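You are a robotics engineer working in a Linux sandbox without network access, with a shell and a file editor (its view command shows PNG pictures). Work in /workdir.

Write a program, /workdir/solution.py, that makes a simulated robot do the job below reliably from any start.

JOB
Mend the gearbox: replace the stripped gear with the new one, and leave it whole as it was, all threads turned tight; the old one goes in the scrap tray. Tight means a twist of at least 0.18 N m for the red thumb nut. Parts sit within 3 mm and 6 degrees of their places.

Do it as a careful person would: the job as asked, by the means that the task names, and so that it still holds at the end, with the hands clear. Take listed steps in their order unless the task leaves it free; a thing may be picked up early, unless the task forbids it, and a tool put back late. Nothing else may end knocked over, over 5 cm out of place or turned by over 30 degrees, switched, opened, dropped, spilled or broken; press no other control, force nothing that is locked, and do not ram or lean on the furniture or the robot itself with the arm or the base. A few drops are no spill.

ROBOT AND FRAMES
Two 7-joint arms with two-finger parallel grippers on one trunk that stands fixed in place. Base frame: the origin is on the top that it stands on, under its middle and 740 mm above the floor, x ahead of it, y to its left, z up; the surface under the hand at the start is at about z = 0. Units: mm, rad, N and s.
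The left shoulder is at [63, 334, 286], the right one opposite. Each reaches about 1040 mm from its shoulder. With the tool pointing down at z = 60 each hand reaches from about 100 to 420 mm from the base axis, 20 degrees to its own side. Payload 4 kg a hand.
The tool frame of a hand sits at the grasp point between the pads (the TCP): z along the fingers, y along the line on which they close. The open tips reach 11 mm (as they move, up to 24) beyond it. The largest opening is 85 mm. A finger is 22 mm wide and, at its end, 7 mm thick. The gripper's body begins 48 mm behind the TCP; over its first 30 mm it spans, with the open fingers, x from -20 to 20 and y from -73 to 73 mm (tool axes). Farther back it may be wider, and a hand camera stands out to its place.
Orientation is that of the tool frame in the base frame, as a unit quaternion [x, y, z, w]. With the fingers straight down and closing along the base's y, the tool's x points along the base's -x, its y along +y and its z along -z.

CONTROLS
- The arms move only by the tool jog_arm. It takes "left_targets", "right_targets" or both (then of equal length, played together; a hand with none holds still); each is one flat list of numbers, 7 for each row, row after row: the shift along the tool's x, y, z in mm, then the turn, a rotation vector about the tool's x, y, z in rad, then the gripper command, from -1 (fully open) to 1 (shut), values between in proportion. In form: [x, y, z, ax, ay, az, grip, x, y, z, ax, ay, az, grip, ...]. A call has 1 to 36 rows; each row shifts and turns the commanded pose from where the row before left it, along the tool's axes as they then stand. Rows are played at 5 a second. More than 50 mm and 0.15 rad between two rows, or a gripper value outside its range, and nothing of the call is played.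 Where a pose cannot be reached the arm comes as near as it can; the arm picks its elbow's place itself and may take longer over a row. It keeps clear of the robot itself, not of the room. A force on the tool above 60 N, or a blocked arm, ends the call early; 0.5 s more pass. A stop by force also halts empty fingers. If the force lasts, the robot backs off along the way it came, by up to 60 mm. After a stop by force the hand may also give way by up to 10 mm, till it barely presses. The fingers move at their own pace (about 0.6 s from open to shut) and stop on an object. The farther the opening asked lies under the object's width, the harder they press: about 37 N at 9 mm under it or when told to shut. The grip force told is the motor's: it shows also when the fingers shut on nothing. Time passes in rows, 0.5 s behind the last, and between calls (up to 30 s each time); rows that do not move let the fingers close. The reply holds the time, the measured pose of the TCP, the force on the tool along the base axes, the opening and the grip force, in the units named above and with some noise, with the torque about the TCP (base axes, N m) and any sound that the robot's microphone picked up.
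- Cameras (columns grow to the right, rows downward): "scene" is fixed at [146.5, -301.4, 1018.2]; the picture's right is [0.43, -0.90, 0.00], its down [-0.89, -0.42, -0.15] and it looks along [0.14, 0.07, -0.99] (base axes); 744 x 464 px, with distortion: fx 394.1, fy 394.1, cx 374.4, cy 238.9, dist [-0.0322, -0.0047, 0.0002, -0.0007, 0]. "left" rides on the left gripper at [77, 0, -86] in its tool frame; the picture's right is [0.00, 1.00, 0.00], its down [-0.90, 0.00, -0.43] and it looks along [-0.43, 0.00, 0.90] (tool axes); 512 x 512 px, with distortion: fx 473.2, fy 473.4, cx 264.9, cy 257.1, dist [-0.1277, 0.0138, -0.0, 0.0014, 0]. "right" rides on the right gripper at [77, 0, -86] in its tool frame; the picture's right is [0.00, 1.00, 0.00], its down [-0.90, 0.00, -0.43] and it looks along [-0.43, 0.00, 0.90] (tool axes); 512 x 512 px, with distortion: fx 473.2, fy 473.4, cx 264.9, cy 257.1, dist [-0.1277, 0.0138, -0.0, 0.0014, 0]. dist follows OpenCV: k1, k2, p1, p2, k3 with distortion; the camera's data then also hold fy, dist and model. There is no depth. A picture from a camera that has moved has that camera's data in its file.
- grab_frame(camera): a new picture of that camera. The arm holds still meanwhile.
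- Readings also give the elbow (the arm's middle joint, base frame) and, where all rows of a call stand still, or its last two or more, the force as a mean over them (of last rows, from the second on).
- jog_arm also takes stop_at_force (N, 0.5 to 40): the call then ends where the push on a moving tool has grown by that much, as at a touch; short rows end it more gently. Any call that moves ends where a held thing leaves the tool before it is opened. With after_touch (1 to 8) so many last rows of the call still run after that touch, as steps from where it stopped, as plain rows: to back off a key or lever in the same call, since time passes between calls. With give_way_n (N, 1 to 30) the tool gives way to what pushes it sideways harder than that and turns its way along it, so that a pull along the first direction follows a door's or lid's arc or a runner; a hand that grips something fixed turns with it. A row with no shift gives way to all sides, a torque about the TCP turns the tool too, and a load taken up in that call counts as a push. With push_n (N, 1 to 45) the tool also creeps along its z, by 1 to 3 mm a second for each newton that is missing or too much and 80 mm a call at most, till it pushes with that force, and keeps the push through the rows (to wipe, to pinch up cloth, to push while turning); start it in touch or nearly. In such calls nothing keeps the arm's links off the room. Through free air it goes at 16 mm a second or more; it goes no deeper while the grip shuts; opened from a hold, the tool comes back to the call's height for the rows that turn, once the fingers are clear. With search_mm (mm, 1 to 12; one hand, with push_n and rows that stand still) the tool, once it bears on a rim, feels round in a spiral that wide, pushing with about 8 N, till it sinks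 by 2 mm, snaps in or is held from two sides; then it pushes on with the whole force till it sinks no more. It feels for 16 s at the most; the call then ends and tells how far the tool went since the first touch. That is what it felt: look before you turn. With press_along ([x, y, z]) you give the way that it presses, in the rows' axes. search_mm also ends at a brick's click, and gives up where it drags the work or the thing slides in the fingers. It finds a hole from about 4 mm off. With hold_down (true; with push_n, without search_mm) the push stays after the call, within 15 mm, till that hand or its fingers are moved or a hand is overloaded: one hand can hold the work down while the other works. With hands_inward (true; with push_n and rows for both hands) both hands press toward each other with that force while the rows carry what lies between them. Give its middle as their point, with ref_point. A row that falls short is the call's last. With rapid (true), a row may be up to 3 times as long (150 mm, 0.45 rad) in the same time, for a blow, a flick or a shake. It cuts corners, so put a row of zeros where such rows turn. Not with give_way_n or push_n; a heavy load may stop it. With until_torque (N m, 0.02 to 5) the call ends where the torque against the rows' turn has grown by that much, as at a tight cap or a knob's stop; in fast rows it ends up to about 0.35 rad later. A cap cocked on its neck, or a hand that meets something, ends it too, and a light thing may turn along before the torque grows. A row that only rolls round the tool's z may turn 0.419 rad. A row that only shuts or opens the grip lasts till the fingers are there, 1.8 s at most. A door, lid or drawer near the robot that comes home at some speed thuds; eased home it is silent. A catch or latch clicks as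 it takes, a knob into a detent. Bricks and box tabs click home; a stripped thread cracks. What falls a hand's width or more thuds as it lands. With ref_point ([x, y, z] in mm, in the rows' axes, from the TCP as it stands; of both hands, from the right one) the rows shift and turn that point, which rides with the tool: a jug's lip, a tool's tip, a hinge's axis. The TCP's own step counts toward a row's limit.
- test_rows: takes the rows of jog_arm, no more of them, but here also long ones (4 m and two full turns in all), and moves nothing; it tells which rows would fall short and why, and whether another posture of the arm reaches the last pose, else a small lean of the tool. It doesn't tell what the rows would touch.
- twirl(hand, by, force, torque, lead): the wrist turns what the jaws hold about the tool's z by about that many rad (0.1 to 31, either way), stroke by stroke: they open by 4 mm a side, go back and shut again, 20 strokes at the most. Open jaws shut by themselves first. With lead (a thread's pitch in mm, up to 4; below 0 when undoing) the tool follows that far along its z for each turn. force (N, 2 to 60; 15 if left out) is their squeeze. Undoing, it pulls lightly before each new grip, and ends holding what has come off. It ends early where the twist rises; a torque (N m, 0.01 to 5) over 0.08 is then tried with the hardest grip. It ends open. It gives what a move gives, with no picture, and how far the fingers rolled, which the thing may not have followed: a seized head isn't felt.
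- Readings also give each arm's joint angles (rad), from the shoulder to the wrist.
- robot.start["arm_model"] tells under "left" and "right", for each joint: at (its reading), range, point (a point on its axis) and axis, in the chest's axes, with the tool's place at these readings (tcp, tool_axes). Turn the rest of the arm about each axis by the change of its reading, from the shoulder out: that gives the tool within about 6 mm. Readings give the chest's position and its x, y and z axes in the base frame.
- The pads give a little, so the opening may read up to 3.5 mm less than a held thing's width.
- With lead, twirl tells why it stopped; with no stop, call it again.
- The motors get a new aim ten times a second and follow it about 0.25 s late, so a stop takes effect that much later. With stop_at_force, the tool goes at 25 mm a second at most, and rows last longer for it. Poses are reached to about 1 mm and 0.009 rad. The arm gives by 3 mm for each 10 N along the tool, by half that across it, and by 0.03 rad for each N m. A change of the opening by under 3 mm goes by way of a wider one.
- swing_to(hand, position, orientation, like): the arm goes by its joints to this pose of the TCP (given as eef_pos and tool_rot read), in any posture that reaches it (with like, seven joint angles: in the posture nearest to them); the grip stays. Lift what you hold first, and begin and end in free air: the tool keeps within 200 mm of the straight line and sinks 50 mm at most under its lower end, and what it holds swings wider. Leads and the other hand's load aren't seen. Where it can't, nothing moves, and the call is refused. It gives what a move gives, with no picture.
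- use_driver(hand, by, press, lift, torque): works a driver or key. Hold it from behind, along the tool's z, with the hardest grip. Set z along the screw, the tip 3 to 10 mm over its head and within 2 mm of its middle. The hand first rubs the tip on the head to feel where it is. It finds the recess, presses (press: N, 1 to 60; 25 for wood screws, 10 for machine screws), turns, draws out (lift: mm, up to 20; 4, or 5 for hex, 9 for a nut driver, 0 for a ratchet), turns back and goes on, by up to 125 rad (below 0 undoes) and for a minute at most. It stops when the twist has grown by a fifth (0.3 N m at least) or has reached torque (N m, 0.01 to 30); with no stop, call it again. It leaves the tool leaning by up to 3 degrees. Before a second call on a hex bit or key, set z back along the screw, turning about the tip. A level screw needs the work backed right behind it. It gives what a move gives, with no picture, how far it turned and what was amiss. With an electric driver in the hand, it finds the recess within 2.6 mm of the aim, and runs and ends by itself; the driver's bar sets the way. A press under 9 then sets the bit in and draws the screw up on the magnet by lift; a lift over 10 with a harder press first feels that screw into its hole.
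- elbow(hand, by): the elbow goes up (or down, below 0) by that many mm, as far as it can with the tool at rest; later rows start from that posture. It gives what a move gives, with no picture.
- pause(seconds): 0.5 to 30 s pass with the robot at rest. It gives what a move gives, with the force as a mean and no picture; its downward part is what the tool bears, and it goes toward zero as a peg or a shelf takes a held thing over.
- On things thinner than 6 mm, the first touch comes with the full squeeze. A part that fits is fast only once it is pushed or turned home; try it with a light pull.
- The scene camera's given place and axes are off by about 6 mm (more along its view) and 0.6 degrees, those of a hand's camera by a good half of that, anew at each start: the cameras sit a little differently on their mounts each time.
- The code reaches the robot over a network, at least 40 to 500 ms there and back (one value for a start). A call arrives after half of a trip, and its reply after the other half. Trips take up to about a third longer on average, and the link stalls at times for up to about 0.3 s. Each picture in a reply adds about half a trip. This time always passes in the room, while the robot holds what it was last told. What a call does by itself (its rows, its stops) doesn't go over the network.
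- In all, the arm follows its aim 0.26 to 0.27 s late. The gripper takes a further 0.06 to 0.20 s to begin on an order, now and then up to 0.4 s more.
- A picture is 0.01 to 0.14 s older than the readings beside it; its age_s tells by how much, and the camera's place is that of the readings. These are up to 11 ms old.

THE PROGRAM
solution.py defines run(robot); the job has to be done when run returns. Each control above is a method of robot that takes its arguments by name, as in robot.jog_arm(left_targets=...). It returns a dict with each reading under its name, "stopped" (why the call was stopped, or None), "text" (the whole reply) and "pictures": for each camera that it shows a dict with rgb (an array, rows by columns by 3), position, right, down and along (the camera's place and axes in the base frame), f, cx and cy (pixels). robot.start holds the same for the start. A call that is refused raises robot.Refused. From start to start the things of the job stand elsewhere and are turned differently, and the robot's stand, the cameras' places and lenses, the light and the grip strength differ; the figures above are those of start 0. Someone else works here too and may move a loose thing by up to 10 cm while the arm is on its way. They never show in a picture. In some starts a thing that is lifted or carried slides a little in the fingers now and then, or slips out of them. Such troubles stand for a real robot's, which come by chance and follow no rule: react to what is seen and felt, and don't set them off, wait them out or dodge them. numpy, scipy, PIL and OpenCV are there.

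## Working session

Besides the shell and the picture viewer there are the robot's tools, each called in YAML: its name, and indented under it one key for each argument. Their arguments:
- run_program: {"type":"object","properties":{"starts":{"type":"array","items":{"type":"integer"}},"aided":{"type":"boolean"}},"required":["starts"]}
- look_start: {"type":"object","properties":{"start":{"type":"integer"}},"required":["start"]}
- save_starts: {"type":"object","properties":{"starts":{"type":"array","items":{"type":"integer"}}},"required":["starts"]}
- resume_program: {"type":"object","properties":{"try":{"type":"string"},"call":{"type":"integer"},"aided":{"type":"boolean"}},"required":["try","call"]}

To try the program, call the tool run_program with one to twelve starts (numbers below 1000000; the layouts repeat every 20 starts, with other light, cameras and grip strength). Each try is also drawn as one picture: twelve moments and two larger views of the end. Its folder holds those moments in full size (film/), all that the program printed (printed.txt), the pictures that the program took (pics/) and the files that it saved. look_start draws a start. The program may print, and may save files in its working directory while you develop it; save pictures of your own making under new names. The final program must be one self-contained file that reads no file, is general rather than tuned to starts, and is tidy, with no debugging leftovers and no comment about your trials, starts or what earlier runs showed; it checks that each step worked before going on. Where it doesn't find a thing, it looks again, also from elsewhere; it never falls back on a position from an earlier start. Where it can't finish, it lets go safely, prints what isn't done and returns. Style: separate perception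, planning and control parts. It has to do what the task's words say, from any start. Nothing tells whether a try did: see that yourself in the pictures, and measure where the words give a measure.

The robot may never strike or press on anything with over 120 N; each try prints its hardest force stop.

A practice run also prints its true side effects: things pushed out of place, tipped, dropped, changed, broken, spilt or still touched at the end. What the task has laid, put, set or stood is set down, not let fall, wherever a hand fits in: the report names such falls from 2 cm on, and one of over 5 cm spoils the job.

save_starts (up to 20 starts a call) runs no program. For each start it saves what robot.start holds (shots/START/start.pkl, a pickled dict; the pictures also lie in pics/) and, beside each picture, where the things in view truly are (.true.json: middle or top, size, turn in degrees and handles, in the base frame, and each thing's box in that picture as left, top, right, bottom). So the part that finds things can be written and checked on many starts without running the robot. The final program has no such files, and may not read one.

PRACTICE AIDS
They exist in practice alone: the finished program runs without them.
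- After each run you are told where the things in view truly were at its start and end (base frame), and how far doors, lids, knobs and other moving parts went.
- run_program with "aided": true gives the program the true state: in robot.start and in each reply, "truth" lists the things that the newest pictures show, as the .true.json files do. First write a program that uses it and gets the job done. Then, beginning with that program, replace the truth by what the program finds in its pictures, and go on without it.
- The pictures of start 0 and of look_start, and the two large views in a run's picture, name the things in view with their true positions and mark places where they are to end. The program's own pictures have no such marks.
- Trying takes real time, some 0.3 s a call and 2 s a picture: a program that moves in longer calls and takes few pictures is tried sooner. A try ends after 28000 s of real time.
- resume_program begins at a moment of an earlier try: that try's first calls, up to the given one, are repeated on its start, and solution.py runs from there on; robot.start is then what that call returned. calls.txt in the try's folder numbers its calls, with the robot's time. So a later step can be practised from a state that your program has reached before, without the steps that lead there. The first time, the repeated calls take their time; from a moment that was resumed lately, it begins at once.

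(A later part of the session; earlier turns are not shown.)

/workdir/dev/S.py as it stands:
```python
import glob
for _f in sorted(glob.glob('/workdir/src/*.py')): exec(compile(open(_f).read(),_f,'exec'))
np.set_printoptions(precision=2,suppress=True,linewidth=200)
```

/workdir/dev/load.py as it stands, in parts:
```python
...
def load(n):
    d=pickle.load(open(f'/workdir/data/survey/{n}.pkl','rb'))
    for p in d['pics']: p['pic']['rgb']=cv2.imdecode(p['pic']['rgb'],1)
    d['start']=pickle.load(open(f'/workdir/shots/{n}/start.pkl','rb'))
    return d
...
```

```bash
cd /workdir; cat dev/mk.sh dev/logging_wrap.py dev/watch.py dev/inject.py dev/lg.py dev/db.py dev/pk.py; ls data data/r027 | head -80; ls runs | tail -20
```

```text
#!/bin/bash
cd /workdir; cat src/*.py dev/logging_wrap.py "$@" > solution.py; python3 -c "import ast;ast.parse(open('solution.py').read())" && wc -l solution.py


# ---- development only: logging
import pickle, time, traceback, functools
np.set_printoptions(precision=1, suppress=True, linewidth=220)
LOG=open('log.txt','w'); PICS=open('pics.pk','wb'); STATE=dict(t=0,calls=0,truth=[],tag='',job=None,real=time.time(),n=0)
def say(*a): print('%6.1f #%d'%(STATE['t'],STATE['calls']),*a,file=LOG,flush=True)
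class Spy:
    def __init__(s,r): s.r=r; s.start=r.start; s.Refused=r.Refused
    def __getattr__(s,name):
        f=getattr(s.r,name)
        def call(**k):
            STATE['calls']+=1
            rep=f(**k); STATE['t']=rep.get('t',STATE['t']); STATE['truth']=rep.get('truth',[])
            if name=='grab_frame':
                p=dict(rep['pictures'][k['camera']]); p['rgb']=cv2.imencode('.png',p['rgb'])[1]; J=STATE['job']
                h=[h for h in J.hands if h.side==k['camera']]; h=h[0] if h else None
                pickle.dump(dict(n=STATE['n'],tag=STATE['tag'],cam=k['camera'],pic=p,truth=STATE['truth'],t=STATE['t'],tool=h and h.pose,width=h and h.width,mount=h and h.camera.mount,on_tool=h and h.camera.on_tool,box=J.bench.box,
                    load=h and h.hold and h.hold.part.name,held=h and h.hold and h.hold.pose,tray=J.bench.tray,parts=[(q.kind.name,q.place,q.pose) for q in J.bench.parts]),PICS); PICS.flush(); STATE['n']+=1
            elif name=='test_rows':
                if 'every row' not in rep['text']: say('   test_rows:',rep['text'][:150])
            elif rep.get('stopped') or 'sound' in rep['text'] or 'short' in rep['text'] or 'leant' in rep['text']:
                side='left' if 'left_targets' in k or k.get('hand')=='left' else 'right'
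                say('   reply',np.array(rep[side+'_eef_pos']),'F',np.array(rep[side+'_ft_force']),'w',rep[side+'_gripper_width'],' | '.join(l for l in rep['text'].split('\n') if not l.startswith(('left_','right_','chest','t:','left joints','right joints'))).split('; the commanded')[0].replace('the force on the tool changed by as much as was asked','touch')[:230])
            return rep
        return call
def brief(x):
    if isinstance(x,Hand): return x.side
    if isinstance(x,Part): return x.kind.name+'<%s %s>'%(x.place,'' if x.pose is None else brief(x.pose))
    if isinstance(x,np.ndarray) and x.shape in ((3,),(5,)): return str(x)
    if isinstance(x,Kind): return x.name
    if isinstance(x,Option): return 'opt%s h%.2f l%.2f c%.1f'%(x.stance[:3],x.stance[3],x.stance[4],x.cost)
    if isinstance(x,np.ndarray) and x.shape==(4,4): return 'pose%s y%.1f t%.1f'%(x[:3,3],np.degrees(yaw_of(x)),np.degrees(tilt_of(x)))
    if isinstance(x,(float,np.floating)): return '%.2f'%x
    if isinstance(x,(str,int,bool,np.bool_,type(None))): return str(x)
    if isinstance(x,(list,tuple)) and len(x)<4: return '['+','.join(brief(y) for y in x)+']'
    return '.'
def trace(cls,*names):
    for name in names:
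        def wrapd(f,name):
            @functools.wraps(f)
            def g(*a,**k):
                old=STATE['tag']; STATE['tag']=old+'/'+name+''.join(':'+x.kind.name for x in a if isinstance(x,Part))
                try: r=f(*a,**k)
                except Exception as e: say('  '*old.count('/')+name,*[b for b in map(brief,a) if b!='.'],'RAISED',repr(e)[:150]); raise
                finally: STATE['tag']=old
                say('  '*old.count('/')+name,*[b for b in map(brief,a) if b!='.'],'->',brief(r)); return r
            return g
        if cls is None: globals()[name]=wrapd(globals()[name],name)
        else:
            g=wrapd(getattr(cls,name),name); setattr(cls,name,staticmethod(g) if isinstance(cls.__dict__[name],staticmethod) else g)

NAMES={NUT:'red thumb nut',COVER:'clear gearbox cover',LONG_SLEEVE:'long sleeve',SHORT_SLEEVE:'short sleeve',ORANGE_GEAR:'orange output gear',GREEN_GEAR:'green gear',NEW_GEAR:'new gear',OLD_GEAR:'stripped gear'}
def tr(kind,near):
    c=[t for t in STATE['truth'] if t['name']==NAMES[kind] and 'centre' in t]
    if not c: return ''
    t=min(c,key=lambda t:np.linalg.norm(np.array(t['centre'])-near)); return 'TRUE %s y%s t%s'%(t['centre'],t['yaw'],t['tilt'])
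_sight=Scout.sight
def sight(self,hand,part,reach):
    before=part.pose
    try: _sight(self,hand,part,reach)
    finally: say('      seen' if part.pose is not before else '      UNSEEN',part.name,part.place,'d',(part.pose-before)[:2,3],brief(part.pose),tr(part.kind,part.pose[:3,3]))
Scout.sight=sight
_see=Handler.see_hold
def see_hold(hand):
    r=_see(hand); ch=None if r is None else np.linalg.inv(hand.hold.pose)@r
    say('      hold',hand.hold.part.name,'w',hand.width,'UNSEEN' if r is None else 'd %s dyaw %.2f'%((r-hand.hold.pose)[:2,3],np.degrees(yaw_of(ch))),brief(hand.load_pose),tr(hand.hold.part.kind,hand.load_pose[:3,3])); return r
Handler.see_hold=staticmethod(see_hold)
_twist=Hand.twist; TW=[]
def twist(self,point):
    r=_twist(self,point); TW.append('%.2f(%s)'%(r,tr(NUT,point+[0,0,9]).split(' y')[-1].split('.')[0])); return r
Hand.twist=twist
_tighten=Threader.tighten
def tighten(self,*a):
    TW.clear()
    try: return _tighten(self,*a)
    finally: say('      twists',*TW,'turned %.1f'%a[0].hold.part.turned)
Threader.tighten=tighten
trace(Scout,'survey','measure_gearbox','find_new_gear','find','find_tray_again','close_views')
trace(Handler,'pick_up','park','scrap','put_aside','turn_over','insert')
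trace(Threader,'unscrew','screw_on','tighten','start_thread','approach')
trace(Hand,'press')
trace(Job,'bring')
trace(None,'locate','find_on_axis','fit_silhouettes','shows_tray')
_run,_init=run,Job.__init__
def init(self,robot): _init(self,robot); STATE['job']=self
Job.__init__=init
_mend=Job.mend
def mend(self):
    try: _mend(self)
    except Exception: say(traceback.format_exc()); raise
Job.mend=mend
def run(robot):
    _run(Spy(robot)); J=STATE['job']
    say('main',J.hands[0].side,'calibrated',[h.camera.calibrated for h in J.hands],'real',time.time()-STATE['real'])

_travel=Hand.travel; RNG={}; DROPS={}
P_DROP=lambda kind: 0.22 if kind is NUT else 0.25 if kind is COVER else 0.45
def travel(self,route,opening=None):
    if 'r' not in RNG: RNG['r']=np.random.default_rng(int(self.robot.start['pictures']['scene']['rgb'].sum()))
    rng=RNG['r']; h=self.hold
    if h is None or 'turn_over' in STATE['tag'] or 'put_aside' in STATE['tag'] or DROPS.get((id(h.part),len(STATE['job'].steps_left))) or rng.random()>P_DROP(h.part.kind): return _travel(self,route,opening)
    DROPS[id(h.part),len(STATE['job'].steps_left)]=1
    steps=self.steps(route[:1])+self.steps([*route[:-1],route[-2],route[-1]],start=route[0]); k=int(rng.integers(0,len(steps)))
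    self.play(steps[:k]+[(s,h.width+9) for s,_ in steps[k:k+2]])
    say('INJECT',h.part.name,'row',k,'of',len(steps),'at',self.pose[:3,3],'in box',carried(np.linalg.inv(STATE['job'].bench.box),self.pose[:3,3]))
    self.set_opening(0)
Hand.travel=travel
_find=Scout.find
def find(self,part):
    try: _find(self,part)
    finally: say('      find result',tr(part.kind,part.pose[:3,3]),'mine',part.kind.middle(part.pose),'t%.0f'%np.degrees(tilt_of(part.pose)))
Scout.find=find
"""digest of the logs of a run: only what is out of the ordinary"""
import sys,glob,re,os
for d in sorted(glob.glob(f'/workdir/runs/{sys.argv[1]}_start*'),key=lambda d:int(d.split('start')[1])):
    if len(sys.argv)>2 and d.split('start')[1] not in sys.argv[2:]: continue
    if not os.path.exists(d+'/log.txt'): print(d,'no log'); continue
    print('==',os.path.basename(d)); L=open(d+'/log.txt').read().split('\n'); last=''
    for l in L:
        odd=any(k in l for k in ('RAISED','UNSEEN','press','find ','find_on','locate','turn_over','put_aside','find_tray','False','sound','left the tool','short by','Error','main ','File','INJECT'))
        m=re.search(r'(seen|hold) .* d \[ *(\S+) +(\S+) *\]',l)
        if m and max(abs(float(m.group(2))),abs(float(m.group(3))))>(2.5 if m.group(1)=='seen' else 1.1): odd=True
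        if 'reply' in l and 'touch' not in l and 'torque grew' not in l: odd=True
        if 'twists' in l:
            v=[float(x.split('(')[0]) for x in l.split('twists')[1].split('turned')[0].split()]
            if not v or max(v)<0.29: odd=True
        if 'test_rows' in l: odd=False
        if 'locate new gear' in l and float(l.split()[0])<450 and 'None' not in l: odd=False
        if 'RAISED' in l:
            e=l.split('RAISED')[1]
            if e==last: continue
            last=e
        else: last=''
        if odd: print(re.sub(r' +',' ',l)[:200])
import S; from S import *; from pk import *; from load import sheet,ortho
K={k.name:k for k in (NUT,COVER,LONG_SLEEVE,SHORT_SLEEVE,ORANGE_GEAR,GREEN_GEAR,NEW_GEAR,OLD_GEAR)}
TN={NUT:'red thumb nut',COVER:'clear gearbox cover',LONG_SLEEVE:'long sleeve',SHORT_SLEEVE:'short sleeve',ORANGE_GEAR:'orange output gear',GREEN_GEAR:'green gear',NEW_GEAR:'new gear',OLD_GEAR:'stripped gear'}
np.set_printoptions(precision=2,suppress=True,linewidth=200)
def nearest_part(p,kind):
    c=[q for q in p['parts'] if q[0]==kind.name and q[2] is not None]
    return min(c,key=lambda q:np.linalg.norm(q[2][:2,3]-p['tool'][:2,3]))
def truth(p,kind,near):
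    c=[t for t in p['truth'] if t['name']==TN[kind]]
    return min(c,key=lambda t:np.linalg.norm(np.array(t['centre'])-near)) if c else None
def rect(v,pose,z,x0,x1,y0,y1,ppm):
    X,Y=np.meshgrid(np.arange(x0,x1,1/ppm),np.arange(y1,y0,-1/ppm)); P=carried(pose,np.dstack([X,Y,np.full_like(X,z)])); px=v.project(P).astype(np.float32)
    return cv2.remap(v.image,px[...,0],px[...,1],cv2.INTER_CUBIC),(v.inside(px,3)&~v.at(v.mask('fingers'),P))
import pickle,cv2,numpy as np,glob
def pics(run):
    out=[]; f=open(run if run.endswith('.pk') else f'/workdir/runs/{run}/pics.pk','rb')
    while True:
        try: out.append(pickle.load(f))
        except Exception: return out
def rgb(p): return cv2.imdecode(p['pic']['rgb'],1)
import os
def run_pics(name): return pics(glob.glob(f'/workdir/data/*/{name}.pk')[0])
RUNS=sorted(os.path.basename(f)[:-3] for f in glob.glob('/workdir/data/runs/*.pk'))
def views(name,S):
    """all pictures of a run as Views with the run's final mounts"""
    P=run_pics(name); cams={k:S.Camera() for k in ('scene','left','right')}
    for p in P:
        if p['mount'] is not None and not np.allclose(p['mount'],np.eye(4)): cams[p['cam']].mount=p['mount']; cams[p['cam']].calibrated=True
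    for side in ('left','right'):
        Q=[p for p in P if p['cam']==side]
        if not Q: continue
        if 'on_tool' in Q[0]: cams[side].on_tool=Q[0]['on_tool']; continue
        X=np.median([np.linalg.inv(p['tool'])@S.camera_pose(p['pic']) for p in Q],0); X=cams[side].on_tool=S.rigid(X[:3,3],S.Rotation.from_matrix(X[:3,:3]).as_rotvec())
        for p in Q: p['tool']=S.camera_pose(p['pic'])@np.linalg.inv(X)
    for p in P:
        q=dict(p['pic']); q['rgb']=rgb(p); p['view']=S.View(q,cams[p['cam']],p['tool'],p['width']); p['run']=name
    return P
data:
008_start17
008_start18
008_start19
008_start2
008_start8
drops
r023
r024
r025
r026
r027
runs
src_v1
survey

data/r027:
027_start40.calls
027_start40.pk
027_start40.png
027_start40.txt
027_start41.calls
027_start41.pk
027_start41.png
027_start41.txt
027_start42.calls
027_start42.pk
027_start42.png
027_start42.txt
027_start44.calls
027_start44.pk
027_start44.png
027_start44.txt
027_start45.calls
027_start45.pk
027_start45.png
027_start45.txt
027_start46.calls
027_start46.pk
027_start46.png
027_start46.txt
027_start47.calls
027_start47.pk
027_start47.png
027_start47.txt
027_start49.calls
027_start49.pk
027_start49.png
027_start49.txt
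027_start52.calls
027_start52.pk
027_start52.png
027_start52.txt
027_start54.calls
027_start54.pk
027_start54.png
027_start54.txt
027_start57.calls
027_start57.pk
027_start57.png
027_start57.txt
027_start59.calls
027_start59.pk
027_start59.png
027_start59.txt
026_start25
026_start26
026_start28
026_start29
026_start30
026_start31
026_start33
026_start36
027_start40
027_start41
027_start42
027_start44
027_start45
027_start46
027_start47
027_start49
027_start52
027_start54
027_start57
027_start59
```

```bash
cd /workdir; cat src/*.py > solution.py; for n in 49 46; do echo == $n; grep -n -E "other arm|leant|INJECT|turn_over|refused|RAISED" data/r027/027_start$n.txt | cut -c1-220 | awk '!s[substr($0,index($0,"RAISED"))]++ || !/RAISED/' | head -40; done
```

```text
== 49
18: 494.1 #254 INJECT thumb nut row 7 of 21 at [295.2  23.5 121.1] in box [ 24.4  80.2 121.1]
19: 495.6 #255   park right 0.00 RAISED Retry('the thumb nut is not in the fingers')
27: 578.6 #302   turn_over thumb nut<lost pose[328.8 -17.9  19. ] y0.1 t175.3> RAISED Retry('the fingers did not get hold of the thumb nut')
35: 666.2 #354   turn_over thumb nut<lost pose[ 295.4 -136.    18.1] y-98.6 t179.9> -> None
41: 751.7 #398    reply [ 313.1 -136.1   29.3] F [-0.1 -0.2 -0.3] w 25.4 the left forearm leant on something, up to 4 N
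44: 757.1 #401   turn_over thumb nut<lost pose[ 304.8 -136.    14.9] y-95.5 t90.1> -> None
50: 860.1 #451    reply [ 309.3 -159.9   92.3] F [ 1.1  0.2 -1. ] w 25.5 the left forearm leant on something, up to 7 N
51: 861.1 #452    reply [ 309.8 -160.7   56.6] F [ 0.1  0.1 -0.3] w 25.5 the left forearm leant on something, up to 4 N
55: 871.7 #459   turn_over thumb nut<table pose[ 302.3 -160.2    0. ] y-179.0 t0.0> -> None
60:1020.4 #500    reply [ 318.1 -134.3  109.6] F [1.7 2.8 3.6] w 26.0 stops so far: 1 | stopped in row 20 (left hand): the arm was blocked (hand on the other arm)
61:1020.4 #500   park right 0.00 RAISED Retry('the right arm was stopped on its way: stopped in row 20 (left hand): the arm was blocked (hand on the other arm); the commanded pose is now the
62:1022.3 #502    test_rows: right hand would fall short: row 8 (row 8: the arm would meet the other arm; short by 4.0 mm and 0.0 rad; no clear posture reaches the last pose from 
63:1022.3 #503    test_rows: right hand would fall short: row 8 (row 8: the arm would meet the other arm; short by 4.0 mm and 0.0 rad; no clear posture reaches the last pose from 
64:1025.8 #505    reply [ 320.6 -169.8  105.4] F [ -3.2 -11.6  19. ] w 26.0 the left forearm leant on something, up to 37 N | hardest press of base, trunk or arm so far: 33 N | stops so far: 2 | stopped in row 9 (left ha
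65:1025.8 #505     park right 0.00 RAISED Retry('the right arm was stopped on its way: stopped in row 9 (left hand): the arm was blocked (hand on the other arm); the commanded pose is now the 
67:1029.1 #508    test_rows: right hand would fall short: row 4, 5, 6 (row 4: the arm would meet the other arm; short by 19.0 mm and 0.087 rad; another posture of the arm reaches 
68:1029.1 #509    test_rows: right hand would fall short: row 5, 6 (row 5: the arm would meet the other arm; short by 18.0 mm and 0.0 rad; another posture of the arm reaches the l
69:1029.1 #510    test_rows: right hand would fall short: row 5, 6, 7, 8 (row 5: the arm would meet the other arm; short by 23.0 mm and 0.244 rad; another posture of the arm reach
70:1029.1 #511    test_rows: right hand would fall short: row 7, 8 (row 7: the arm would meet the other arm; short by 6.0 mm and 0.0 rad; another posture of the arm reaches the la
71:1029.1 #512    test_rows: right hand would fall short: row 2, 3, 4, 5, 6 (row 2: the arm would meet the other arm; short by 8.0 mm and 0.035 rad; no clear posture reaches the l
72:1029.1 #513    test_rows: right hand would fall short: row 2, 3, 4, 5, 6 (row 2: the arm would meet the other arm; short by 11.0 mm and 0.035 rad; no clear posture reaches the 
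73:1029.1 #514    test_rows: right hand would fall short: row 3, 4, 5, 6, 7, 8 (row 3: the arm would meet the other arm; short by 28.0 mm and 0.209 rad; no clear posture reaches t
74:1029.1 #515    test_rows: right hand would fall short: row 3, 4, 5, 6, 7, 8 (row 3: the arm would meet the other arm; short by 31.0 mm and 0.227 rad; no clear posture reaches t
75:1029.1 #516    test_rows: right hand would fall short: row 2, 3, 4, 5, 6, 7, 8, 9, 10 (row 2: the arm would meet the other arm; short by 19.0 mm and 0.035 rad; no clear posture
76:1029.1 #517    test_rows: right hand would fall short: row 2, 3, 4, 5, 6, 7, 8, 9, 10 (row 2: the arm would meet the other arm; short by 21.0 mm and 0.035 rad; no clear posture
77:1029.1 #518    test_rows: right hand would fall short: row 2, 3, 4, 5, 6, 7, 8, 9, 10, 11 (row 2: the arm would meet the other arm; short by 10.0 mm and 0.052 rad; no clear pos
78:1029.1 #519    test_rows: right hand would fall short: row 2, 3, 4, 5, 6, 7, 8, 9, 10, 11 (row 2: the arm would meet the other arm; short by 11.0 mm and 0.07 rad; no clear post
79:1029.1 #520    test_rows: right hand would fall short: row 4, 5, 6 (row 4: the arm would meet the other arm; short by 19.0 mm and 0.087 rad; another posture of the arm reaches 
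80:1029.1 #521    test_rows: right hand would fall short: row 5, 6 (row 5: the arm would meet the other arm; short by 18.0 mm and 0.0 rad; another posture of the arm reaches the l
81:1029.1 #522    test_rows: right hand would fall short: row 5, 6, 7, 8 (row 5: the arm would meet the other arm; short by 23.0 mm and 0.244 rad; another posture of the arm reach
82:1029.1 #523    test_rows: right hand would fall short: row 7, 8 (row 7: the arm would meet the other arm; short by 6.0 mm and 0.0 rad; another posture of the arm reaches the la
83:1029.1 #524    test_rows: right hand would fall short: row 2, 3, 4, 5, 6 (row 2: the arm would meet the other arm; short by 8.0 mm and 0.035 rad; no clear posture reaches the l
84:1029.1 #525    test_rows: right hand would fall short: row 2, 3, 4, 5, 6 (row 2: the arm would meet the other arm; short by 11.0 mm and 0.035 rad; no clear posture reaches the 
85:1029.1 #526    test_rows: right hand would fall short: row 3, 4, 5, 6, 7, 8 (row 3: the arm would meet the other arm; short by 28.0 mm and 0.209 rad; no clear posture reaches t
86:1029.1 #527    test_rows: right hand would fall short: row 3, 4, 5, 6, 7, 8 (row 3: the arm would meet the other arm; short by 31.0 mm and 0.227 rad; no clear posture reaches t
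87:1029.1 #528    test_rows: right hand would fall short: row 1, 2, 3, 4, 5, 6, 7, 8, 9, 10 (row 1: the arm would meet the other arm; short by 100.0 mm and 0.017 rad; no clear pos
88:1029.1 #529    test_rows: right hand would fall short: row 1, 2, 3, 4, 5, 6, 7, 8, 9, 10 (row 1: the arm would meet the other arm; short by 125.0 mm and 0.017 rad; no clear pos
89:1029.1 #530    test_rows: right hand would fall short: row 1, 2, 3, 4, 5, 6, 7, 8, 9, 10 (row 1: the arm would meet the other arm; short by 125.0 mm and 0.017 rad; no clear pos
90:1029.1 #531    test_rows: right hand would fall short: row 1, 2, 3, 4, 5, 6, 7, 8, 9, 10 (row 1: the arm would meet the other arm; short by 150.0 mm and 0.017 rad; no clear pos
96:1050.2 #541    test_rows: right hand would fall short: row 3, 4, 5, 6, 7, 8, 9 (row 3: the arm would meet the other arm; short by 35.0 mm and 0.244 rad; another posture of the 
== 46
31: 586.5 #329 INJECT cover row 7 of 14 at [ -38.9 -144.   123.8] in box [-177.8 -194.3  123.8]
32: 587.7 #330   park left 0.00 [] RAISED Retry('the cover is not in the fingers')
42: 648.6 #375 INJECT long sleeve row 7 of 12 at [ 327.7 -201.5  111.7] in box [122.2  24.2 111.7]
43: 649.9 #376   park left 0.00 [] RAISED Retry('the long sleeve is not in the fingers')
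58: 765.3 #459 INJECT short sleeve row 8 of 17 at [ 453.  -192.3  121. ] in box [204.3 119.3 121. ]
59: 766.5 #460   park left 0.00 [] RAISED Retry('the short sleeve is not in the fingers')
68: 842.2 #508   turn_over short sleeve<lost pose[ 198.  -304.1   20.7] y-163.5 t167.6> -> None
80: 941.0 #572 INJECT orange gear row 12 of 13 at [247.9 129.9 112.3] in box [-168.5  202.2  112.3]
81: 942.0 #573   park left 0.00 [] RAISED Retry('the orange gear is not in the fingers')
97:1038.1 #642 INJECT stripped gear row 13 of 24 at [ 339.1 -263.   119.4] in box [173.7 -11.2 119.4]
98:1039.4 #643   scrap left RAISED Retry('the stripped gear is not in the fingers')
105:1076.4 #671   turn_over stripped gear<lost pose[ 330.5 -257.1   17.2] y-23.6 t41.9> RAISED Retry('no hand can take hold of the fallen stripped gear')
109:1279.3 #797    test_rows: right hand would fall short: row 3, 4, 5, 6, 7 (row 3: the arm would meet the other arm; short by 60.0 mm and 0.122 rad; no clear posture reaches the 
110:1279.3 #798    test_rows: right hand would fall short: row 3, 4, 5, 6, 7 (row 3: the arm would meet the other arm; short by 69.0 mm and 0.14 rad; no clear posture reaches the l
111:1279.3 #799    test_rows: right hand would fall short: row 3, 4, 5, 6, 7 (row 3: the arm would meet the other arm; short by 60.0 mm and 0.122 rad; no clear posture reaches the 
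112:1279.3 #800    test_rows: right hand would fall short: row 3, 4, 5, 6, 7 (row 3: the arm would meet the other arm; short by 69.0 mm and 0.14 rad; no clear posture reaches the l
113:1285.8 #805    test_rows: left hand would fall short: row 4, 5, 6, 7, 8, 9, 10, 11 (row 4: the arm would meet the other arm; short by 40.0 mm and 0.087 rad; another posture of 
114:1285.8 #806    test_rows: left hand would fall short: row 4, 5, 6, 7, 8, 9, 10, 11 (row 4: the arm would meet the other arm; short by 30.0 mm and 0.07 rad; another posture of t
115:1285.8 #807    test_rows: left hand would fall short: row 4, 5, 6, 7, 8, 9, 10 (row 4: the arm would meet the other arm; short by 29.0 mm and 0.07 rad; another posture of the a
116:1285.8 #808    test_rows: left hand would fall short: row 4, 5, 6, 7, 8, 9, 10 (row 4: the arm would meet the other arm; short by 29.0 mm and 0.07 rad; another posture of the a
117:1285.8 #809    test_rows: left hand would fall short: row 4, 5, 6, 7, 8, 9 (row 4: the arm would meet the other arm; short by 28.0 mm and 0.07 rad; another posture of the arm r
118:1290.7 #813    test_rows: right hand would fall short: row 1, 2, 3, 4, 5, 6, 7, 8, 9, 10, 11, 12 (row 1: the arm would meet the other arm; short by 9.0 mm and 0.0 rad; no clear
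119:1290.7 #814    test_rows: right hand would fall short: row 1, 2, 3, 4, 5, 6, 7, 8, 9, 10, 11, 12 (row 1: the arm would meet the other arm; short by 35.0 mm and 0.0 rad; no clea
120:1290.7 #815    test_rows: right hand would fall short: row 3, 4, 5, 6, 7, 8, 9, 10, 11, 12 (row 3: the arm would meet the other arm; short by 12.0 mm and 0.122 rad; no clear po
121:1290.7 #816    test_rows: right hand would fall short: row 1, 2, 3, 4, 5, 6, 7, 8, 9, 10, 11, 12 (row 1: the arm would meet the other arm; short by 9.0 mm and 0.0 rad; no clear
122:1290.7 #817    test_rows: left hand would fall short: row 5, 6, 7, 8, 9, 10, 11, 12 (row 5: the arm would meet the other arm; short by 45.0 mm and 0.122 rad; another posture of
123:1290.7 #818    test_rows: left hand would fall short: row 5, 6, 7, 8, 9, 10, 11 (row 5: the arm would meet the other arm; short by 59.0 mm and 0.14 rad; another posture of the 
124:1290.7 #819    test_rows: left hand would fall short: row 5, 6, 7, 8, 9, 10 (row 5: the arm would meet the other arm; short by 48.0 mm and 0.122 rad; another posture of the arm
125:1290.7 #820    test_rows: left hand would fall short: row 5, 6, 7, 8, 9, 10 (row 5: the arm would meet the other arm; short by 46.0 mm and 0.105 rad; another posture of the arm
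126:1290.7 #821    test_rows: left hand would fall short: row 5, 6, 7, 8, 9 (row 5: the arm would meet the other arm; short by 47.0 mm and 0.122 rad; no clear posture reaches the l
127:1293.6 #824    test_rows: right hand would fall short: row 4, 5, 6 (row 4: the arm would meet the other arm; short by 64.0 mm and 0.175 rad; no clear posture reaches the last p
128:1293.6 #825    test_rows: right hand would fall short: row 4, 5, 6 (row 4: the arm would meet the other arm; short by 47.0 mm and 0.14 rad; no clear posture reaches the last po
129:1293.6 #826    test_rows: right hand would fall short: row 4, 5, 6 (row 4: the arm would meet the other arm; short by 64.0 mm and 0.175 rad; no clear posture reaches the last p
130:1293.6 #827    test_rows: right hand would fall short: row 4, 5, 6 (row 4: the arm would meet the other arm; short by 47.0 mm and 0.14 rad; no clear posture reaches the last po
131:1293.6 #828    test_rows: left hand would fall short: row 5, 6, 7, 8, 9, 10, 11, 12 (row 5: the arm would meet the other arm; short by 45.0 mm and 0.122 rad; another posture of
132:1293.6 #829    test_rows: left hand would fall short: row 5, 6, 7, 8, 9, 10, 11 (row 5: the arm would meet the other arm; short by 59.0 mm and 0.14 rad; another posture of the 
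133:1293.6 #830    test_rows: left hand would fall short: row 5, 6, 7, 8, 9, 10 (row 5: the arm would meet the other arm; short by 48.0 mm and 0.122 rad; another posture of the arm
134:1293.6 #831    test_rows: left hand would fall short: row 5, 6, 7, 8, 9, 10 (row 5: the arm would meet the other arm; short by 46.0 mm and 0.105 rad; another posture of the arm
135:1293.6 #832    test_rows: left hand would fall short: row 5, 6, 7, 8, 9 (row 5: the arm would meet the other arm; short by 47.0 mm and 0.122 rad; no clear posture reaches the l
136:1296.4 #835    test_rows: right hand would fall short: row 1, 2, 3, 4, 5, 6, 7, 8, 9, 10, 11, 12, 13, 14 (row 1: the arm would meet the other arm; short by 35.0 mm and 0.0 rad;
```

```bash
cd /workdir; sed -n 18,66p data/r027/027_start49.txt | cut -c1-260; echo; sed -n 395,505p data/r027/027_start49.calls | cut -c1-140 | grep -v pause | head -90
```

```text
 494.1 #254 INJECT thumb nut row 7 of 21 at [295.2  23.5 121.1] in box [ 24.4  80.2 121.1]
 495.6 #255   park right 0.00 RAISED Retry('the thumb nut is not in the fingers')
 498.2 #257   put_aside right -> None
 538.6 #283     close_views [328.4 -16.8   9. ] -> .
 538.6 #283       fit_silhouettes thumb nut [328.4 -16.8   9. ] -> pose[328.8 -17.9  19. ] y0.1 t175.3
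 538.6 #283     locate thumb nut [328.4 -16.8   9. ] -> pose[328.8 -17.9  19. ] y0.1 t175.3
 538.6 #283   find thumb nut<astray pose[328.8 -17.9  19. ] y0.1 t175.3> -> None
 538.6 #283       find result TRUE [337.0, 11.0, 9.0] y-19.0 t180 mine [328.4 -17.3  10.1] t175
 576.3 #300    reply [326.3 -16.   41.8] F [-0.7 -1.2  0.7] w 37.9 stopped in row 8 (left hand): touch
 578.6 #302   turn_over thumb nut<lost pose[328.8 -17.9  19. ] y0.1 t175.3> RAISED Retry('the fingers did not get hold of the thumb nut')
 629.8 #334     close_views [337.1  11.7   9. ] -> .
 629.8 #334       fit_silhouettes thumb nut [337.1  11.7   9. ] -> pose[336.9  11.8  17.9] y-0.0 t180.0
 629.8 #334     locate thumb nut [337.1  11.7   9. ] -> pose[336.9  11.8  17.9] y-0.0 t180.0
 629.8 #334   find thumb nut<astray pose[336.9  11.8  17.9] y-0.0 t180.0> -> None
 629.8 #334       find result TRUE [337.0, 12.0, 9.0] y-19.0 t180 mine [336.9  11.8   8.9] t180
 663.6 #352    reply [ 295.6 -135.4   26.5] F [-0.4  0.6  0.1] w 26.2 stopped in row 11 (right hand): touch
 666.2 #354     park right 0.00 -> None
 666.2 #354   turn_over thumb nut<lost pose[ 295.4 -136.    18.1] y-98.6 t179.9> -> None
 700.0 #378     close_views [ 295.7 -135.5    9. ] -> .
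 700.0 #378       fit_silhouettes thumb nut [ 295.7 -135.5    9. ] -> pose[ 295.5 -135.8   17.8] y0.0 t180.0
 700.0 #378     locate thumb nut [ 295.7 -135.5    9. ] -> pose[ 295.5 -135.8   17.8] y0.0 t180.0
 700.0 #378   find thumb nut<astray pose[ 295.5 -135.8   17.8] y0.0 t180.0> -> None
 700.0 #378       find result TRUE [296.0, -136.0, 9.0] y-117.0 t180 mine [ 295.5 -135.8    8.8] t180
 751.7 #398    reply [ 313.1 -136.1   29.3] F [-0.1 -0.2 -0.3] w 25.4 the left forearm leant on something, up to 4 N
 754.5 #399    reply [ 314.  -137.    24.3] F [0.7 0.  1.4] w 25.4 stopped in row 10 (left hand): touch
 757.1 #401     park left -0.82 -> None
 757.1 #401   turn_over thumb nut<lost pose[ 304.8 -136.    14.9] y-95.5 t90.1> -> None
 813.0 #431     close_views [ 291.8 -137.7    9. ] -> .
 813.0 #431       fit_silhouettes thumb nut [ 291.8 -137.7    9. ] -> pose[ 305.1 -137.5   13.7] y-3.2 t91.1
 813.0 #431     locate thumb nut [ 291.8 -137.7    9. ] -> pose[ 305.1 -137.5   13.7] y-3.2 t91.1
 813.0 #431   find thumb nut<astray pose[ 305.1 -137.5   13.7] y-3.2 t91.1> -> None
 813.0 #431       find result TRUE [296.0, -136.0, 13.0] y-97.0 t90 mine [ 296.2 -136.5   13.5] t91
 860.1 #451    reply [ 309.3 -159.9   92.3] F [ 1.1  0.2 -1. ] w 25.5 the left forearm leant on something, up to 7 N
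 861.1 #452    reply [ 309.8 -160.7   56.6] F [ 0.1  0.1 -0.3] w 25.5 the left forearm leant on something, up to 4 N
 866.4 #454    reply [ 310.2 -160.    21.5] F [1.  0.9 1.9] w 25.5 stopped in row 10 (left hand): touch
 871.7 #459       seen thumb nut table d [3.6 0. ] pose[ 302.3 -160.2    0. ] y-179.0 t0.0 TRUE [302.0, -160.0, 9.0] y-66.0 t0
 871.7 #459     park left 1.05 -> None
 871.7 #459   turn_over thumb nut<table pose[ 302.3 -160.2    0. ] y-179.0 t0.0> -> None
 871.7 #459 bring thumb nut<table pose[ 302.3 -160.2    0. ] y-179.0 t0.0> table -> None
 915.7 #468     approach right thumb nut<seat pose[215.  -44.1  72. ] y-90.0 t0.0> 0.00 -> [opt[215.  -44.1 101.2] h1.07 l0.00 c0.0,[-1.13,3.27]]
 997.1 #492    reply [216.  -44.  105.8] F [ 1.9 -3.1  0.4] w 24.9 stopped in row 3 (right hand): touch
1012.2 #497   unscrew right thumb nut<hand pose[215.  -44.1  72. ] y-90.0 t0.0> -> None
1020.4 #500    reply [ 318.1 -134.3  109.6] F [1.7 2.8 3.6] w 26.0 stops so far: 1 | stopped in row 20 (left hand): the arm was blocked (hand on the other arm)
1020.4 #500   park right 0.00 RAISED Retry('the right arm was stopped on its way: stopped in row 20 (left hand): the arm was blocked (hand on the other arm); the commanded pose is now the
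1022.3 #502    test_rows: right hand would fall short: row 8 (row 8: the arm would meet the other arm; short by 4.0 mm and 0.0 rad; no clear posture reaches the last pose from 
1022.3 #503    test_rows: right hand would fall short: row 8 (row 8: the arm would meet the other arm; short by 4.0 mm and 0.0 rad; no clear posture reaches the last pose from 
1025.8 #505    reply [ 320.6 -169.8  105.4] F [ -3.2 -11.6  19. ] w 26.0 the left forearm leant on something, up to 37 N | hardest press of base, trunk or arm so far: 33 N | stops so far: 2 | stopped in row 9 (left hand): the arm was blocked (hand on the other
1025.8 #505     park right 0.00 RAISED Retry('the right arm was stopped on its way: stopped in row 9 (left hand): the arm was blocked (hand on the other arm); the commanded pose is now the 
1025.8 #505   put_aside right RAISED Retry('the right arm was stopped on its way: stopped in row 9 (left hand): the arm was blocked (hand on the other arm); the commanded pose is now the 

395 743.7 s test_rows
396 748.3 s jog_arm
397 749.3 s jog_arm
398 751.7 s jog_arm
399 754.5 s jog_arm
400 755.7 s jog_arm
401 757.1 s jog_arm
402 759.4 s elbow
403 762.0 s test_rows
404 767.6 s jog_arm
405 769.6 s elbow
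406 769.9 s test_rows
407 777.9 s jog_arm
410 780.8 s grab_frame
411 781.5 s test_rows
412 786.5 s jog_arm
414 788.0 s grab_frame
415 788.8 s test_rows
416 792.2 s jog_arm
418 793.8 s grab_frame
419 794.2 s test_rows
420 797.7 s jog_arm
422 799.2 s grab_frame
423 799.7 s test_rows
424 803.1 s jog_arm
426 804.7 s grab_frame
427 807.8 s elbow
428 808.1 s test_rows
429 811.7 s jog_arm
431 813.3 s grab_frame
432 814.6 s test_rows
433 822.8 s jog_arm
434 825.8 s jog_arm
435 826.2 s test_rows
436 834.7 s jog_arm
437 835.7 s jog_arm
440 839.3 s jog_arm
443 842.8 s jog_arm
445 845.1 s jog_arm
446 847.7 s jog_arm
447 849.1 s jog_arm
448 853.8 s jog_arm
449 855.7 s elbow
450 856.0 s test_rows
451 860.1 s jog_arm
452 861.1 s jog_arm
453 863.5 s jog_arm
454 866.4 s jog_arm
455 867.8 s jog_arm
456 869.2 s jog_arm
459 872.0 s grab_frame
460 874.9 s elbow
461 904.7 s elbow
462 905.1 s test_rows
463 913.5 s jog_arm
464 915.7 s jog_arm
465 916.0 s test_rows
466 916.3 s test_rows
467 916.6 s test_rows
468 916.9 s test_rows
469 917.9 s jog_arm
471 920.2 s jog_arm
473 922.5 s jog_arm
475 924.8 s jog_arm
476 926.6 s jog_arm
477 927.8 s jog_arm
478 931.5 s jog_arm
479 935.7 s jog_arm
480 941.8 s jog_arm
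481 945.9 s jog_arm
482 951.8 s jog_arm
483 955.9 s jog_arm
484 961.4 s jog_arm
485 965.4 s jog_arm
486 971.3 s jog_arm
487 975.3 s jog_arm
488 981.2 s jog_arm
489 985.2 s jog_arm
490 991.7 s jog_arm
491 995.8 s jog_arm
492 997.1 s jog_arm
493 998.2 s jog_arm
494 1003.9 s jog_arm
495 1008.0 s jog_arm
496 1010.2 s jog_arm
497 1012.2 s jog_arm
498 1015.4 s elbow
499 1015.7 s test_rows
500 1020.4 s jog_arm
501 1022.3 s jog_arm
```

```bash
cd /workdir; cat dev/fake.py; python3 - <<'E'
import pickle
d=pickle.load(open('/workdir/shots/0/start.pkl','rb'))
print(d.keys())
import pprint; pprint.pprint(d['arm_model'])
print(d['text'][:1500] if 'text' in d else '')
E
```

```text
import S; from S import *; from load import load,ALL,sheet
import sys,time,pickle,traceback,os
class Fake:
    class Refused(Exception): pass
    def __init__(s,start):
        s.start=start; s.t=0; s.pose={k:rigid(start[k+'_eef_pos'],Rotation.from_quat(start[k+'_tool_rot']).as_rotvec()) for k in ('left','right')}
        s.w={'left':85.,'right':85.}; s.job=None; s.trail=[]; s.turn=0; s.last=None; s.mz=0; s.calls=0; s.on={}
    def rep(s,stopped=None,fz=0):
        r=dict(stopped=stopped,text='',t=s.t); s.calls+=1
        for h in s.job.hands:
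            k=h.side; P=s.pose[k]; st=np.array([*P[:3,3],bearing(P[:2,1])+TURN/4,np.arctan2(P[2,0],-P[2,2])]); wr=h.arm.wrist(st); al=wr-h.arm.shoulder
            up=np.cross(al,np.cross(UP,al)); roll=wrap(st[3]-h.arm.azimuth(st))
            r.update({k+'_eef_pos':P[:3,3].copy(),k+'_tool_rot':Rotation.from_matrix(P[:3,:3]).as_quat(),k+'_moment':[0,0,s.mz],k+'_ft_force':[0,0,0],k+'_gripper_width':s.w[k],k+'_joint angles':[0]*6+[roll*h.arm.roll_sign],k+'_elbow':h.arm.shoulder+al/2+200*up/np.linalg.norm(up)})
        return r
    def pause(s,seconds): s.t+=.8; return s.rep()
    def jog_arm(s,left_targets=None,right_targets=None,stop_at_force=None,until_torque=None,**k):
        side='left' if left_targets else 'right'; rows=np.reshape(left_targets or right_targets,(-1,7)); h=[h for h in s.job.hands if h.side==side][0]
        assert len(rows)<=36; s.t+=.8; load=h.hold and h.hold.part
        for r in rows:
            if np.linalg.norm(r[:3])>50 or (np.linalg.norm(r[3:6])>.15 and (np.abs(r[[0,1,3,4]]).max()>0 or abs(r[5])>.419)): print('REFUSED',r); raise s.Refused(str(r))
        for r in rows:
            P0=s.pose[side]; P=P0@rigid(r[:3],r[3:6]); s.t+=max(.2,np.linalg.norm(r[:3])/25 if stop_at_force else 0)
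            w=(1-r[6])/2*85; near=min((p for p in s.job.bench.parts if p.pose is not None),key=lambda p:np.linalg.norm(carried(p.pose,(0,0,p.kind.grip_height))-carried(P,(0,0,24))),default=Part(NUT,None))
            s.w[side]=max(w,h.hold.width if h.hold else near.kind.grip_width if near.pose is None or tilt_of(near.pose)<STANDING else 2*near.kind.radius)
            if load:
                L=P@h.hold.pose; onseat=np.linalg.norm(L[:2,3]-load.seat[:2,3])<2; T=s.job.bench.tray; low=carried(L,load.kind.rims(12))[:,2].min()
                if stop_at_force and P[2,3]<P0[2,3]:
                    floor=(79 if load.kind is NUT else load.seat[2,3]) if onseat else 4 if np.linalg.norm(L[:2,3]-T[:2,3])<40 else 0
                    if low<floor:
                        P[2,3]+=floor-low; s.pose[side]=P
                        if onseat: s.on[load]=35
                        return s.rep("row's line")
                if load.kind is NUT and r[6]==1 and onseat and low<81:
                    s.on[load]=s.on.get(load,0)-r[5]; s.mz=np.clip(-s.on[load]*.7,0,.33); s.on[load]=max(s.on[load],-.5)
                    if until_torque and s.mz>.12: s.pose[side]=P; return s.rep('torque')
                    if stop_at_force and P[2,3]>P0[2,3] and s.on[load]<34.6: return s.rep("row's line")
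            s.pose[side]=P; s.trail.append(P[:3,3].copy())
        return s.rep()
    def test_rows(s,left_targets=None,right_targets=None):
        assert len(left_targets or right_targets)<=36*7,len(left_targets or right_targets)/7
        s.calls+=1; return dict(text='every row is in reach')
    def elbow(s,**k): return s.rep()
def make(n):
    d=load(n); F=Fake(d['start']); J=F.job=Job(F); B=J.bench; H={h.side:h for h in J.hands}; C=J.scout
    cams={'scene':C.scene_camera,**{k:h.camera for k,h in H.items()}}
    vs=[View(p['pic'],cams[p['cam']],p['tool'],p['width']) for p in d['pics']]; vs[12:12]=[View(d['start']['pictures']['scene'],cams['scene'])]
    sc=iter(vs[12:14]); C.scene=lambda:C.noted(next(sc))
    def pano(h):
        r=vs[:6] if h.side=='left' else vs[6:12]
        for v in r: B.map.carve(v)
        az,rad=h.arm.as_polar(h.stance)[:2]; h.move(h.arm.polar(az,np.clip(rad,330,420),HIGH)); return r
    C.panorama=pano; cnt={'left':0,'right':0}
    for h in J.hands:
        def look(h=h):
            cnt[h.side]+=1; own=[v for v in vs[14:] if v.camera is h.camera] or [v for v in vs if v.camera is h.camera]; return own[cnt[h.side]%len(own)]
        h.look=look
    g=d['truth']['new gear']
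    def fng(views):
        gear=B.part(NEW_GEAR); c=list(C.clues(gear,views)); pass
        gear.pose,gear.place=upright(*g['centre'][:2],0,np.radians(g['yaw'])),'table'; C.close_views(gear.pose[:3,3]); B.map.leave_out(Solid(gear.pose,0,28),20)
    C.find_new_gear=fng; C.sight=lambda *a:None; J.handler.see_hold=lambda h:h.hold.pose; S.shows_tray=lambda *a:True
    return F,J,d
def dry(n):
    F,J,d=make(n); B=J.bench; A=J.handler
    marks=[]; lg=A.let_go; co=A.close_on; log=[]
    def let_go(h,place,z): p=h.hold.part; log.append('^%d>%s/%.2f'%(max(q[2] for q in F.trail[F.mark:]),place[:2],h.stance[4])); lg(h,place,z); marks.append(p.kind.solids(p.pose))
    def close_on(h,p,o,*a): co(h,p,o,*a); F.mark=len(F.trail); log.append('|%s %s'%(p.kind.name[:3],h.side[0]))
    A.let_go,A.close_on=let_go,close_on; t0=time.time()
    try: J.mend(); J.withdraw()
    except Exception: print(traceback.format_exc()[-600:])
    print(n,J.hands[0].side,'sim %.0f calls %d cpu %.0f'%(F.t,F.calls,time.time()-t0),' '.join(log).replace('/0.00',''),flush=True)
    k=5; im=cv2.resize(cv2.applyColorMap((B.map.height/288*255).astype(np.uint8),cv2.COLORMAP_BONE),None,fx=k,fy=k,interpolation=0)
    X=np.moveaxis(np.indices(im.shape[:2]),0,-1)/k*8+B.map.CORNER-4
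    for sol in B.solids()+sum(marks,[]): im[np.abs(sol.flat_distance(X))<1.5]=(255,200,0)
    im[np.abs(B.map.to_wall(X))<2]=(255,0,0)
    tr=((np.array(F.trail)[:,1::-1]-B.map.CORNER[::-1]+4)/8*k).astype(np.int32)
    for a,b in zip(tr,tr[1:]):
        if np.linalg.norm(a-b)<40: cv2.line(im,tuple(a.tolist()),tuple(b.tolist()),(0,200,0),1)
    return im[::-1,::-1][50:,100:-100]
if __name__=='__main__':
    ims=[dry(int(n)) for n in sys.argv[2:]]; sheet(ims,2,0.7,sys.argv[1])
dict_keys(['stopped', 'text', 't', 'left_eef_pos', 'left_tool_rot', 'left_ft_force', 'left_moment', 'left_gripper_width', 'left_finger_force', 'left_joint angles', 'left_elbow', 'right_eef_pos', 'right_tool_rot', 'right_ft_force', 'right_moment', 'right_gripper_width', 'right_finger_force', 'right_joint angles', 'right_elbow', 'chest position', 'chest axes', 'pictures', 'arm_model'])
{'left': {'at': [0.6805, 0.69551, -0.37367, 0.68469, 0.24208, 1.78984, 2.22198],
          'axis': [[0.0, 0.0, -1.0],
                   [0.6292, 0.7773, 0.0],
                   [0.4981, -0.4032, 0.7677],
                   [0.8036, 0.5474, -0.2339],
                   [0.5919, -0.7761, 0.2173],
                   [0.7951, 0.6064, 0.0],
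                   [0.0, 0.0001, -1.0]],
          'point': [[60.0, 330.0, -128.3],
                    [63.4, 334.2, 0.0],
                    [172.2, 254.3, 161.5],
                    [271.8, 166.0, 324.5],
                    [390.1, 0.7, 371.3],
                    [452.7, -81.6, 394.4],
                    [452.5, -81.7, 226.9]],
          'range': [[-3.05433, 3.05433],
                    [-2.19911, 2.19911],
                    [-3.05433, 3.05433],
                    [0.03491, 2.53073],
                    [-3.05433, 3.05433],
                    [-2.04204, 2.04204],
                    [-3.05433, 3.05433]],
          'slides': [False, False, False, False, False, False, False],
          'tcp': [452.5, -81.7, 84.9],
          'tool_axes': [[-1.0, -0.0003, 0.0],
                        [-0.0003, 1.0, 0.0001],
                        [0.0, 0.0001, -1.0]]},
 'right': {'at': [-0.09774,
                  0.37193,
                  0.63931,
                  1.33937,
                  -0.21904,
                  1.49941,
                  -2.42217],
           'axis': [[0.0, 0.0, 1.0],
                    [0.0975, 0.9952, 0.0],
                    [-0.3617, 0.0354, -0.9316],
                    [0.6314, 0.7445, -0.2168],
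                    [-0.7506, 0.657, 0.0702],
                    [0.6586, 0.7525, 0.0],
                    [-0.0009, 0.0007, 1.0]],
           'point': [[60.0, -330.0, -128.3],
                     [59.5, -335.3, 0.0],
                     [134.9, -349.1, 196.0],
                     [215.1, -351.9, 390.6],
                     [375.5, -484.0, 374.6],
                     [455.2, -553.5, 367.2],
                     [455.4, -553.5, 199.8]],
           'range': [[-3.05433, 3.05433],
                     [-2.19911, 2.19911],
                     [-3.05433, 3.05433],
                     [0.03491, 2.53073],
                     [-3.05433, 3.05433],
                     [-2.04204, 2.04204],
                     [-3.05433, 3.05433]],
           'slides': [False, False, False, False, False, False, False],
           'tcp': [455.5, -553.6, 57.7],
           'tool_axes': [[-1.0, -0.0005, -0.0009],
                         [-0.0004, 1.0, -0.0007],
                         [0.0009, -0.0007, -1.0]]}}
t: 0.0
left_eef_pos: [452.5, -81.5, 370.6]
left_tool_rot: [0.0, 1.0, 0.0, 0.0]
left_ft_force: [-0.3, 0.1, -1.3]
left_moment: [-0.02, 0.0, -0.03]
left_gripper_width: 85.6
left_finger_force: 0.1
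left_joint angles: [0.681, 0.696, -0.374, 0.684, 0.243, 1.791, 2.222]
left_elbow: [270.0, 163.0, 610.4]
right_eef_pos: [455.8, -553.7, 343.6]
right_tool_rot: [0.0, 1.0, 0.0, 0.0]
right_ft_force: [-0.7, 0.3, -0.4]
right_moment: [0.0, -0.02, 0.0]
right_gripper_width: 85.1
right_finger_force: 0.0
right_joint angles: [-0.098, 0.372, 0.639, 1.339, -0.22, 1.499, -2.423]
right_elbow: [214.8, -352.8, 674.9]
chest position: [-0.1, 0.1, 285.8]
chest axes: [[1.0, 0.0002, 0.0], [-0.0002, 1.0, 0.0], [0.0, 0.0, 1.0]]
```

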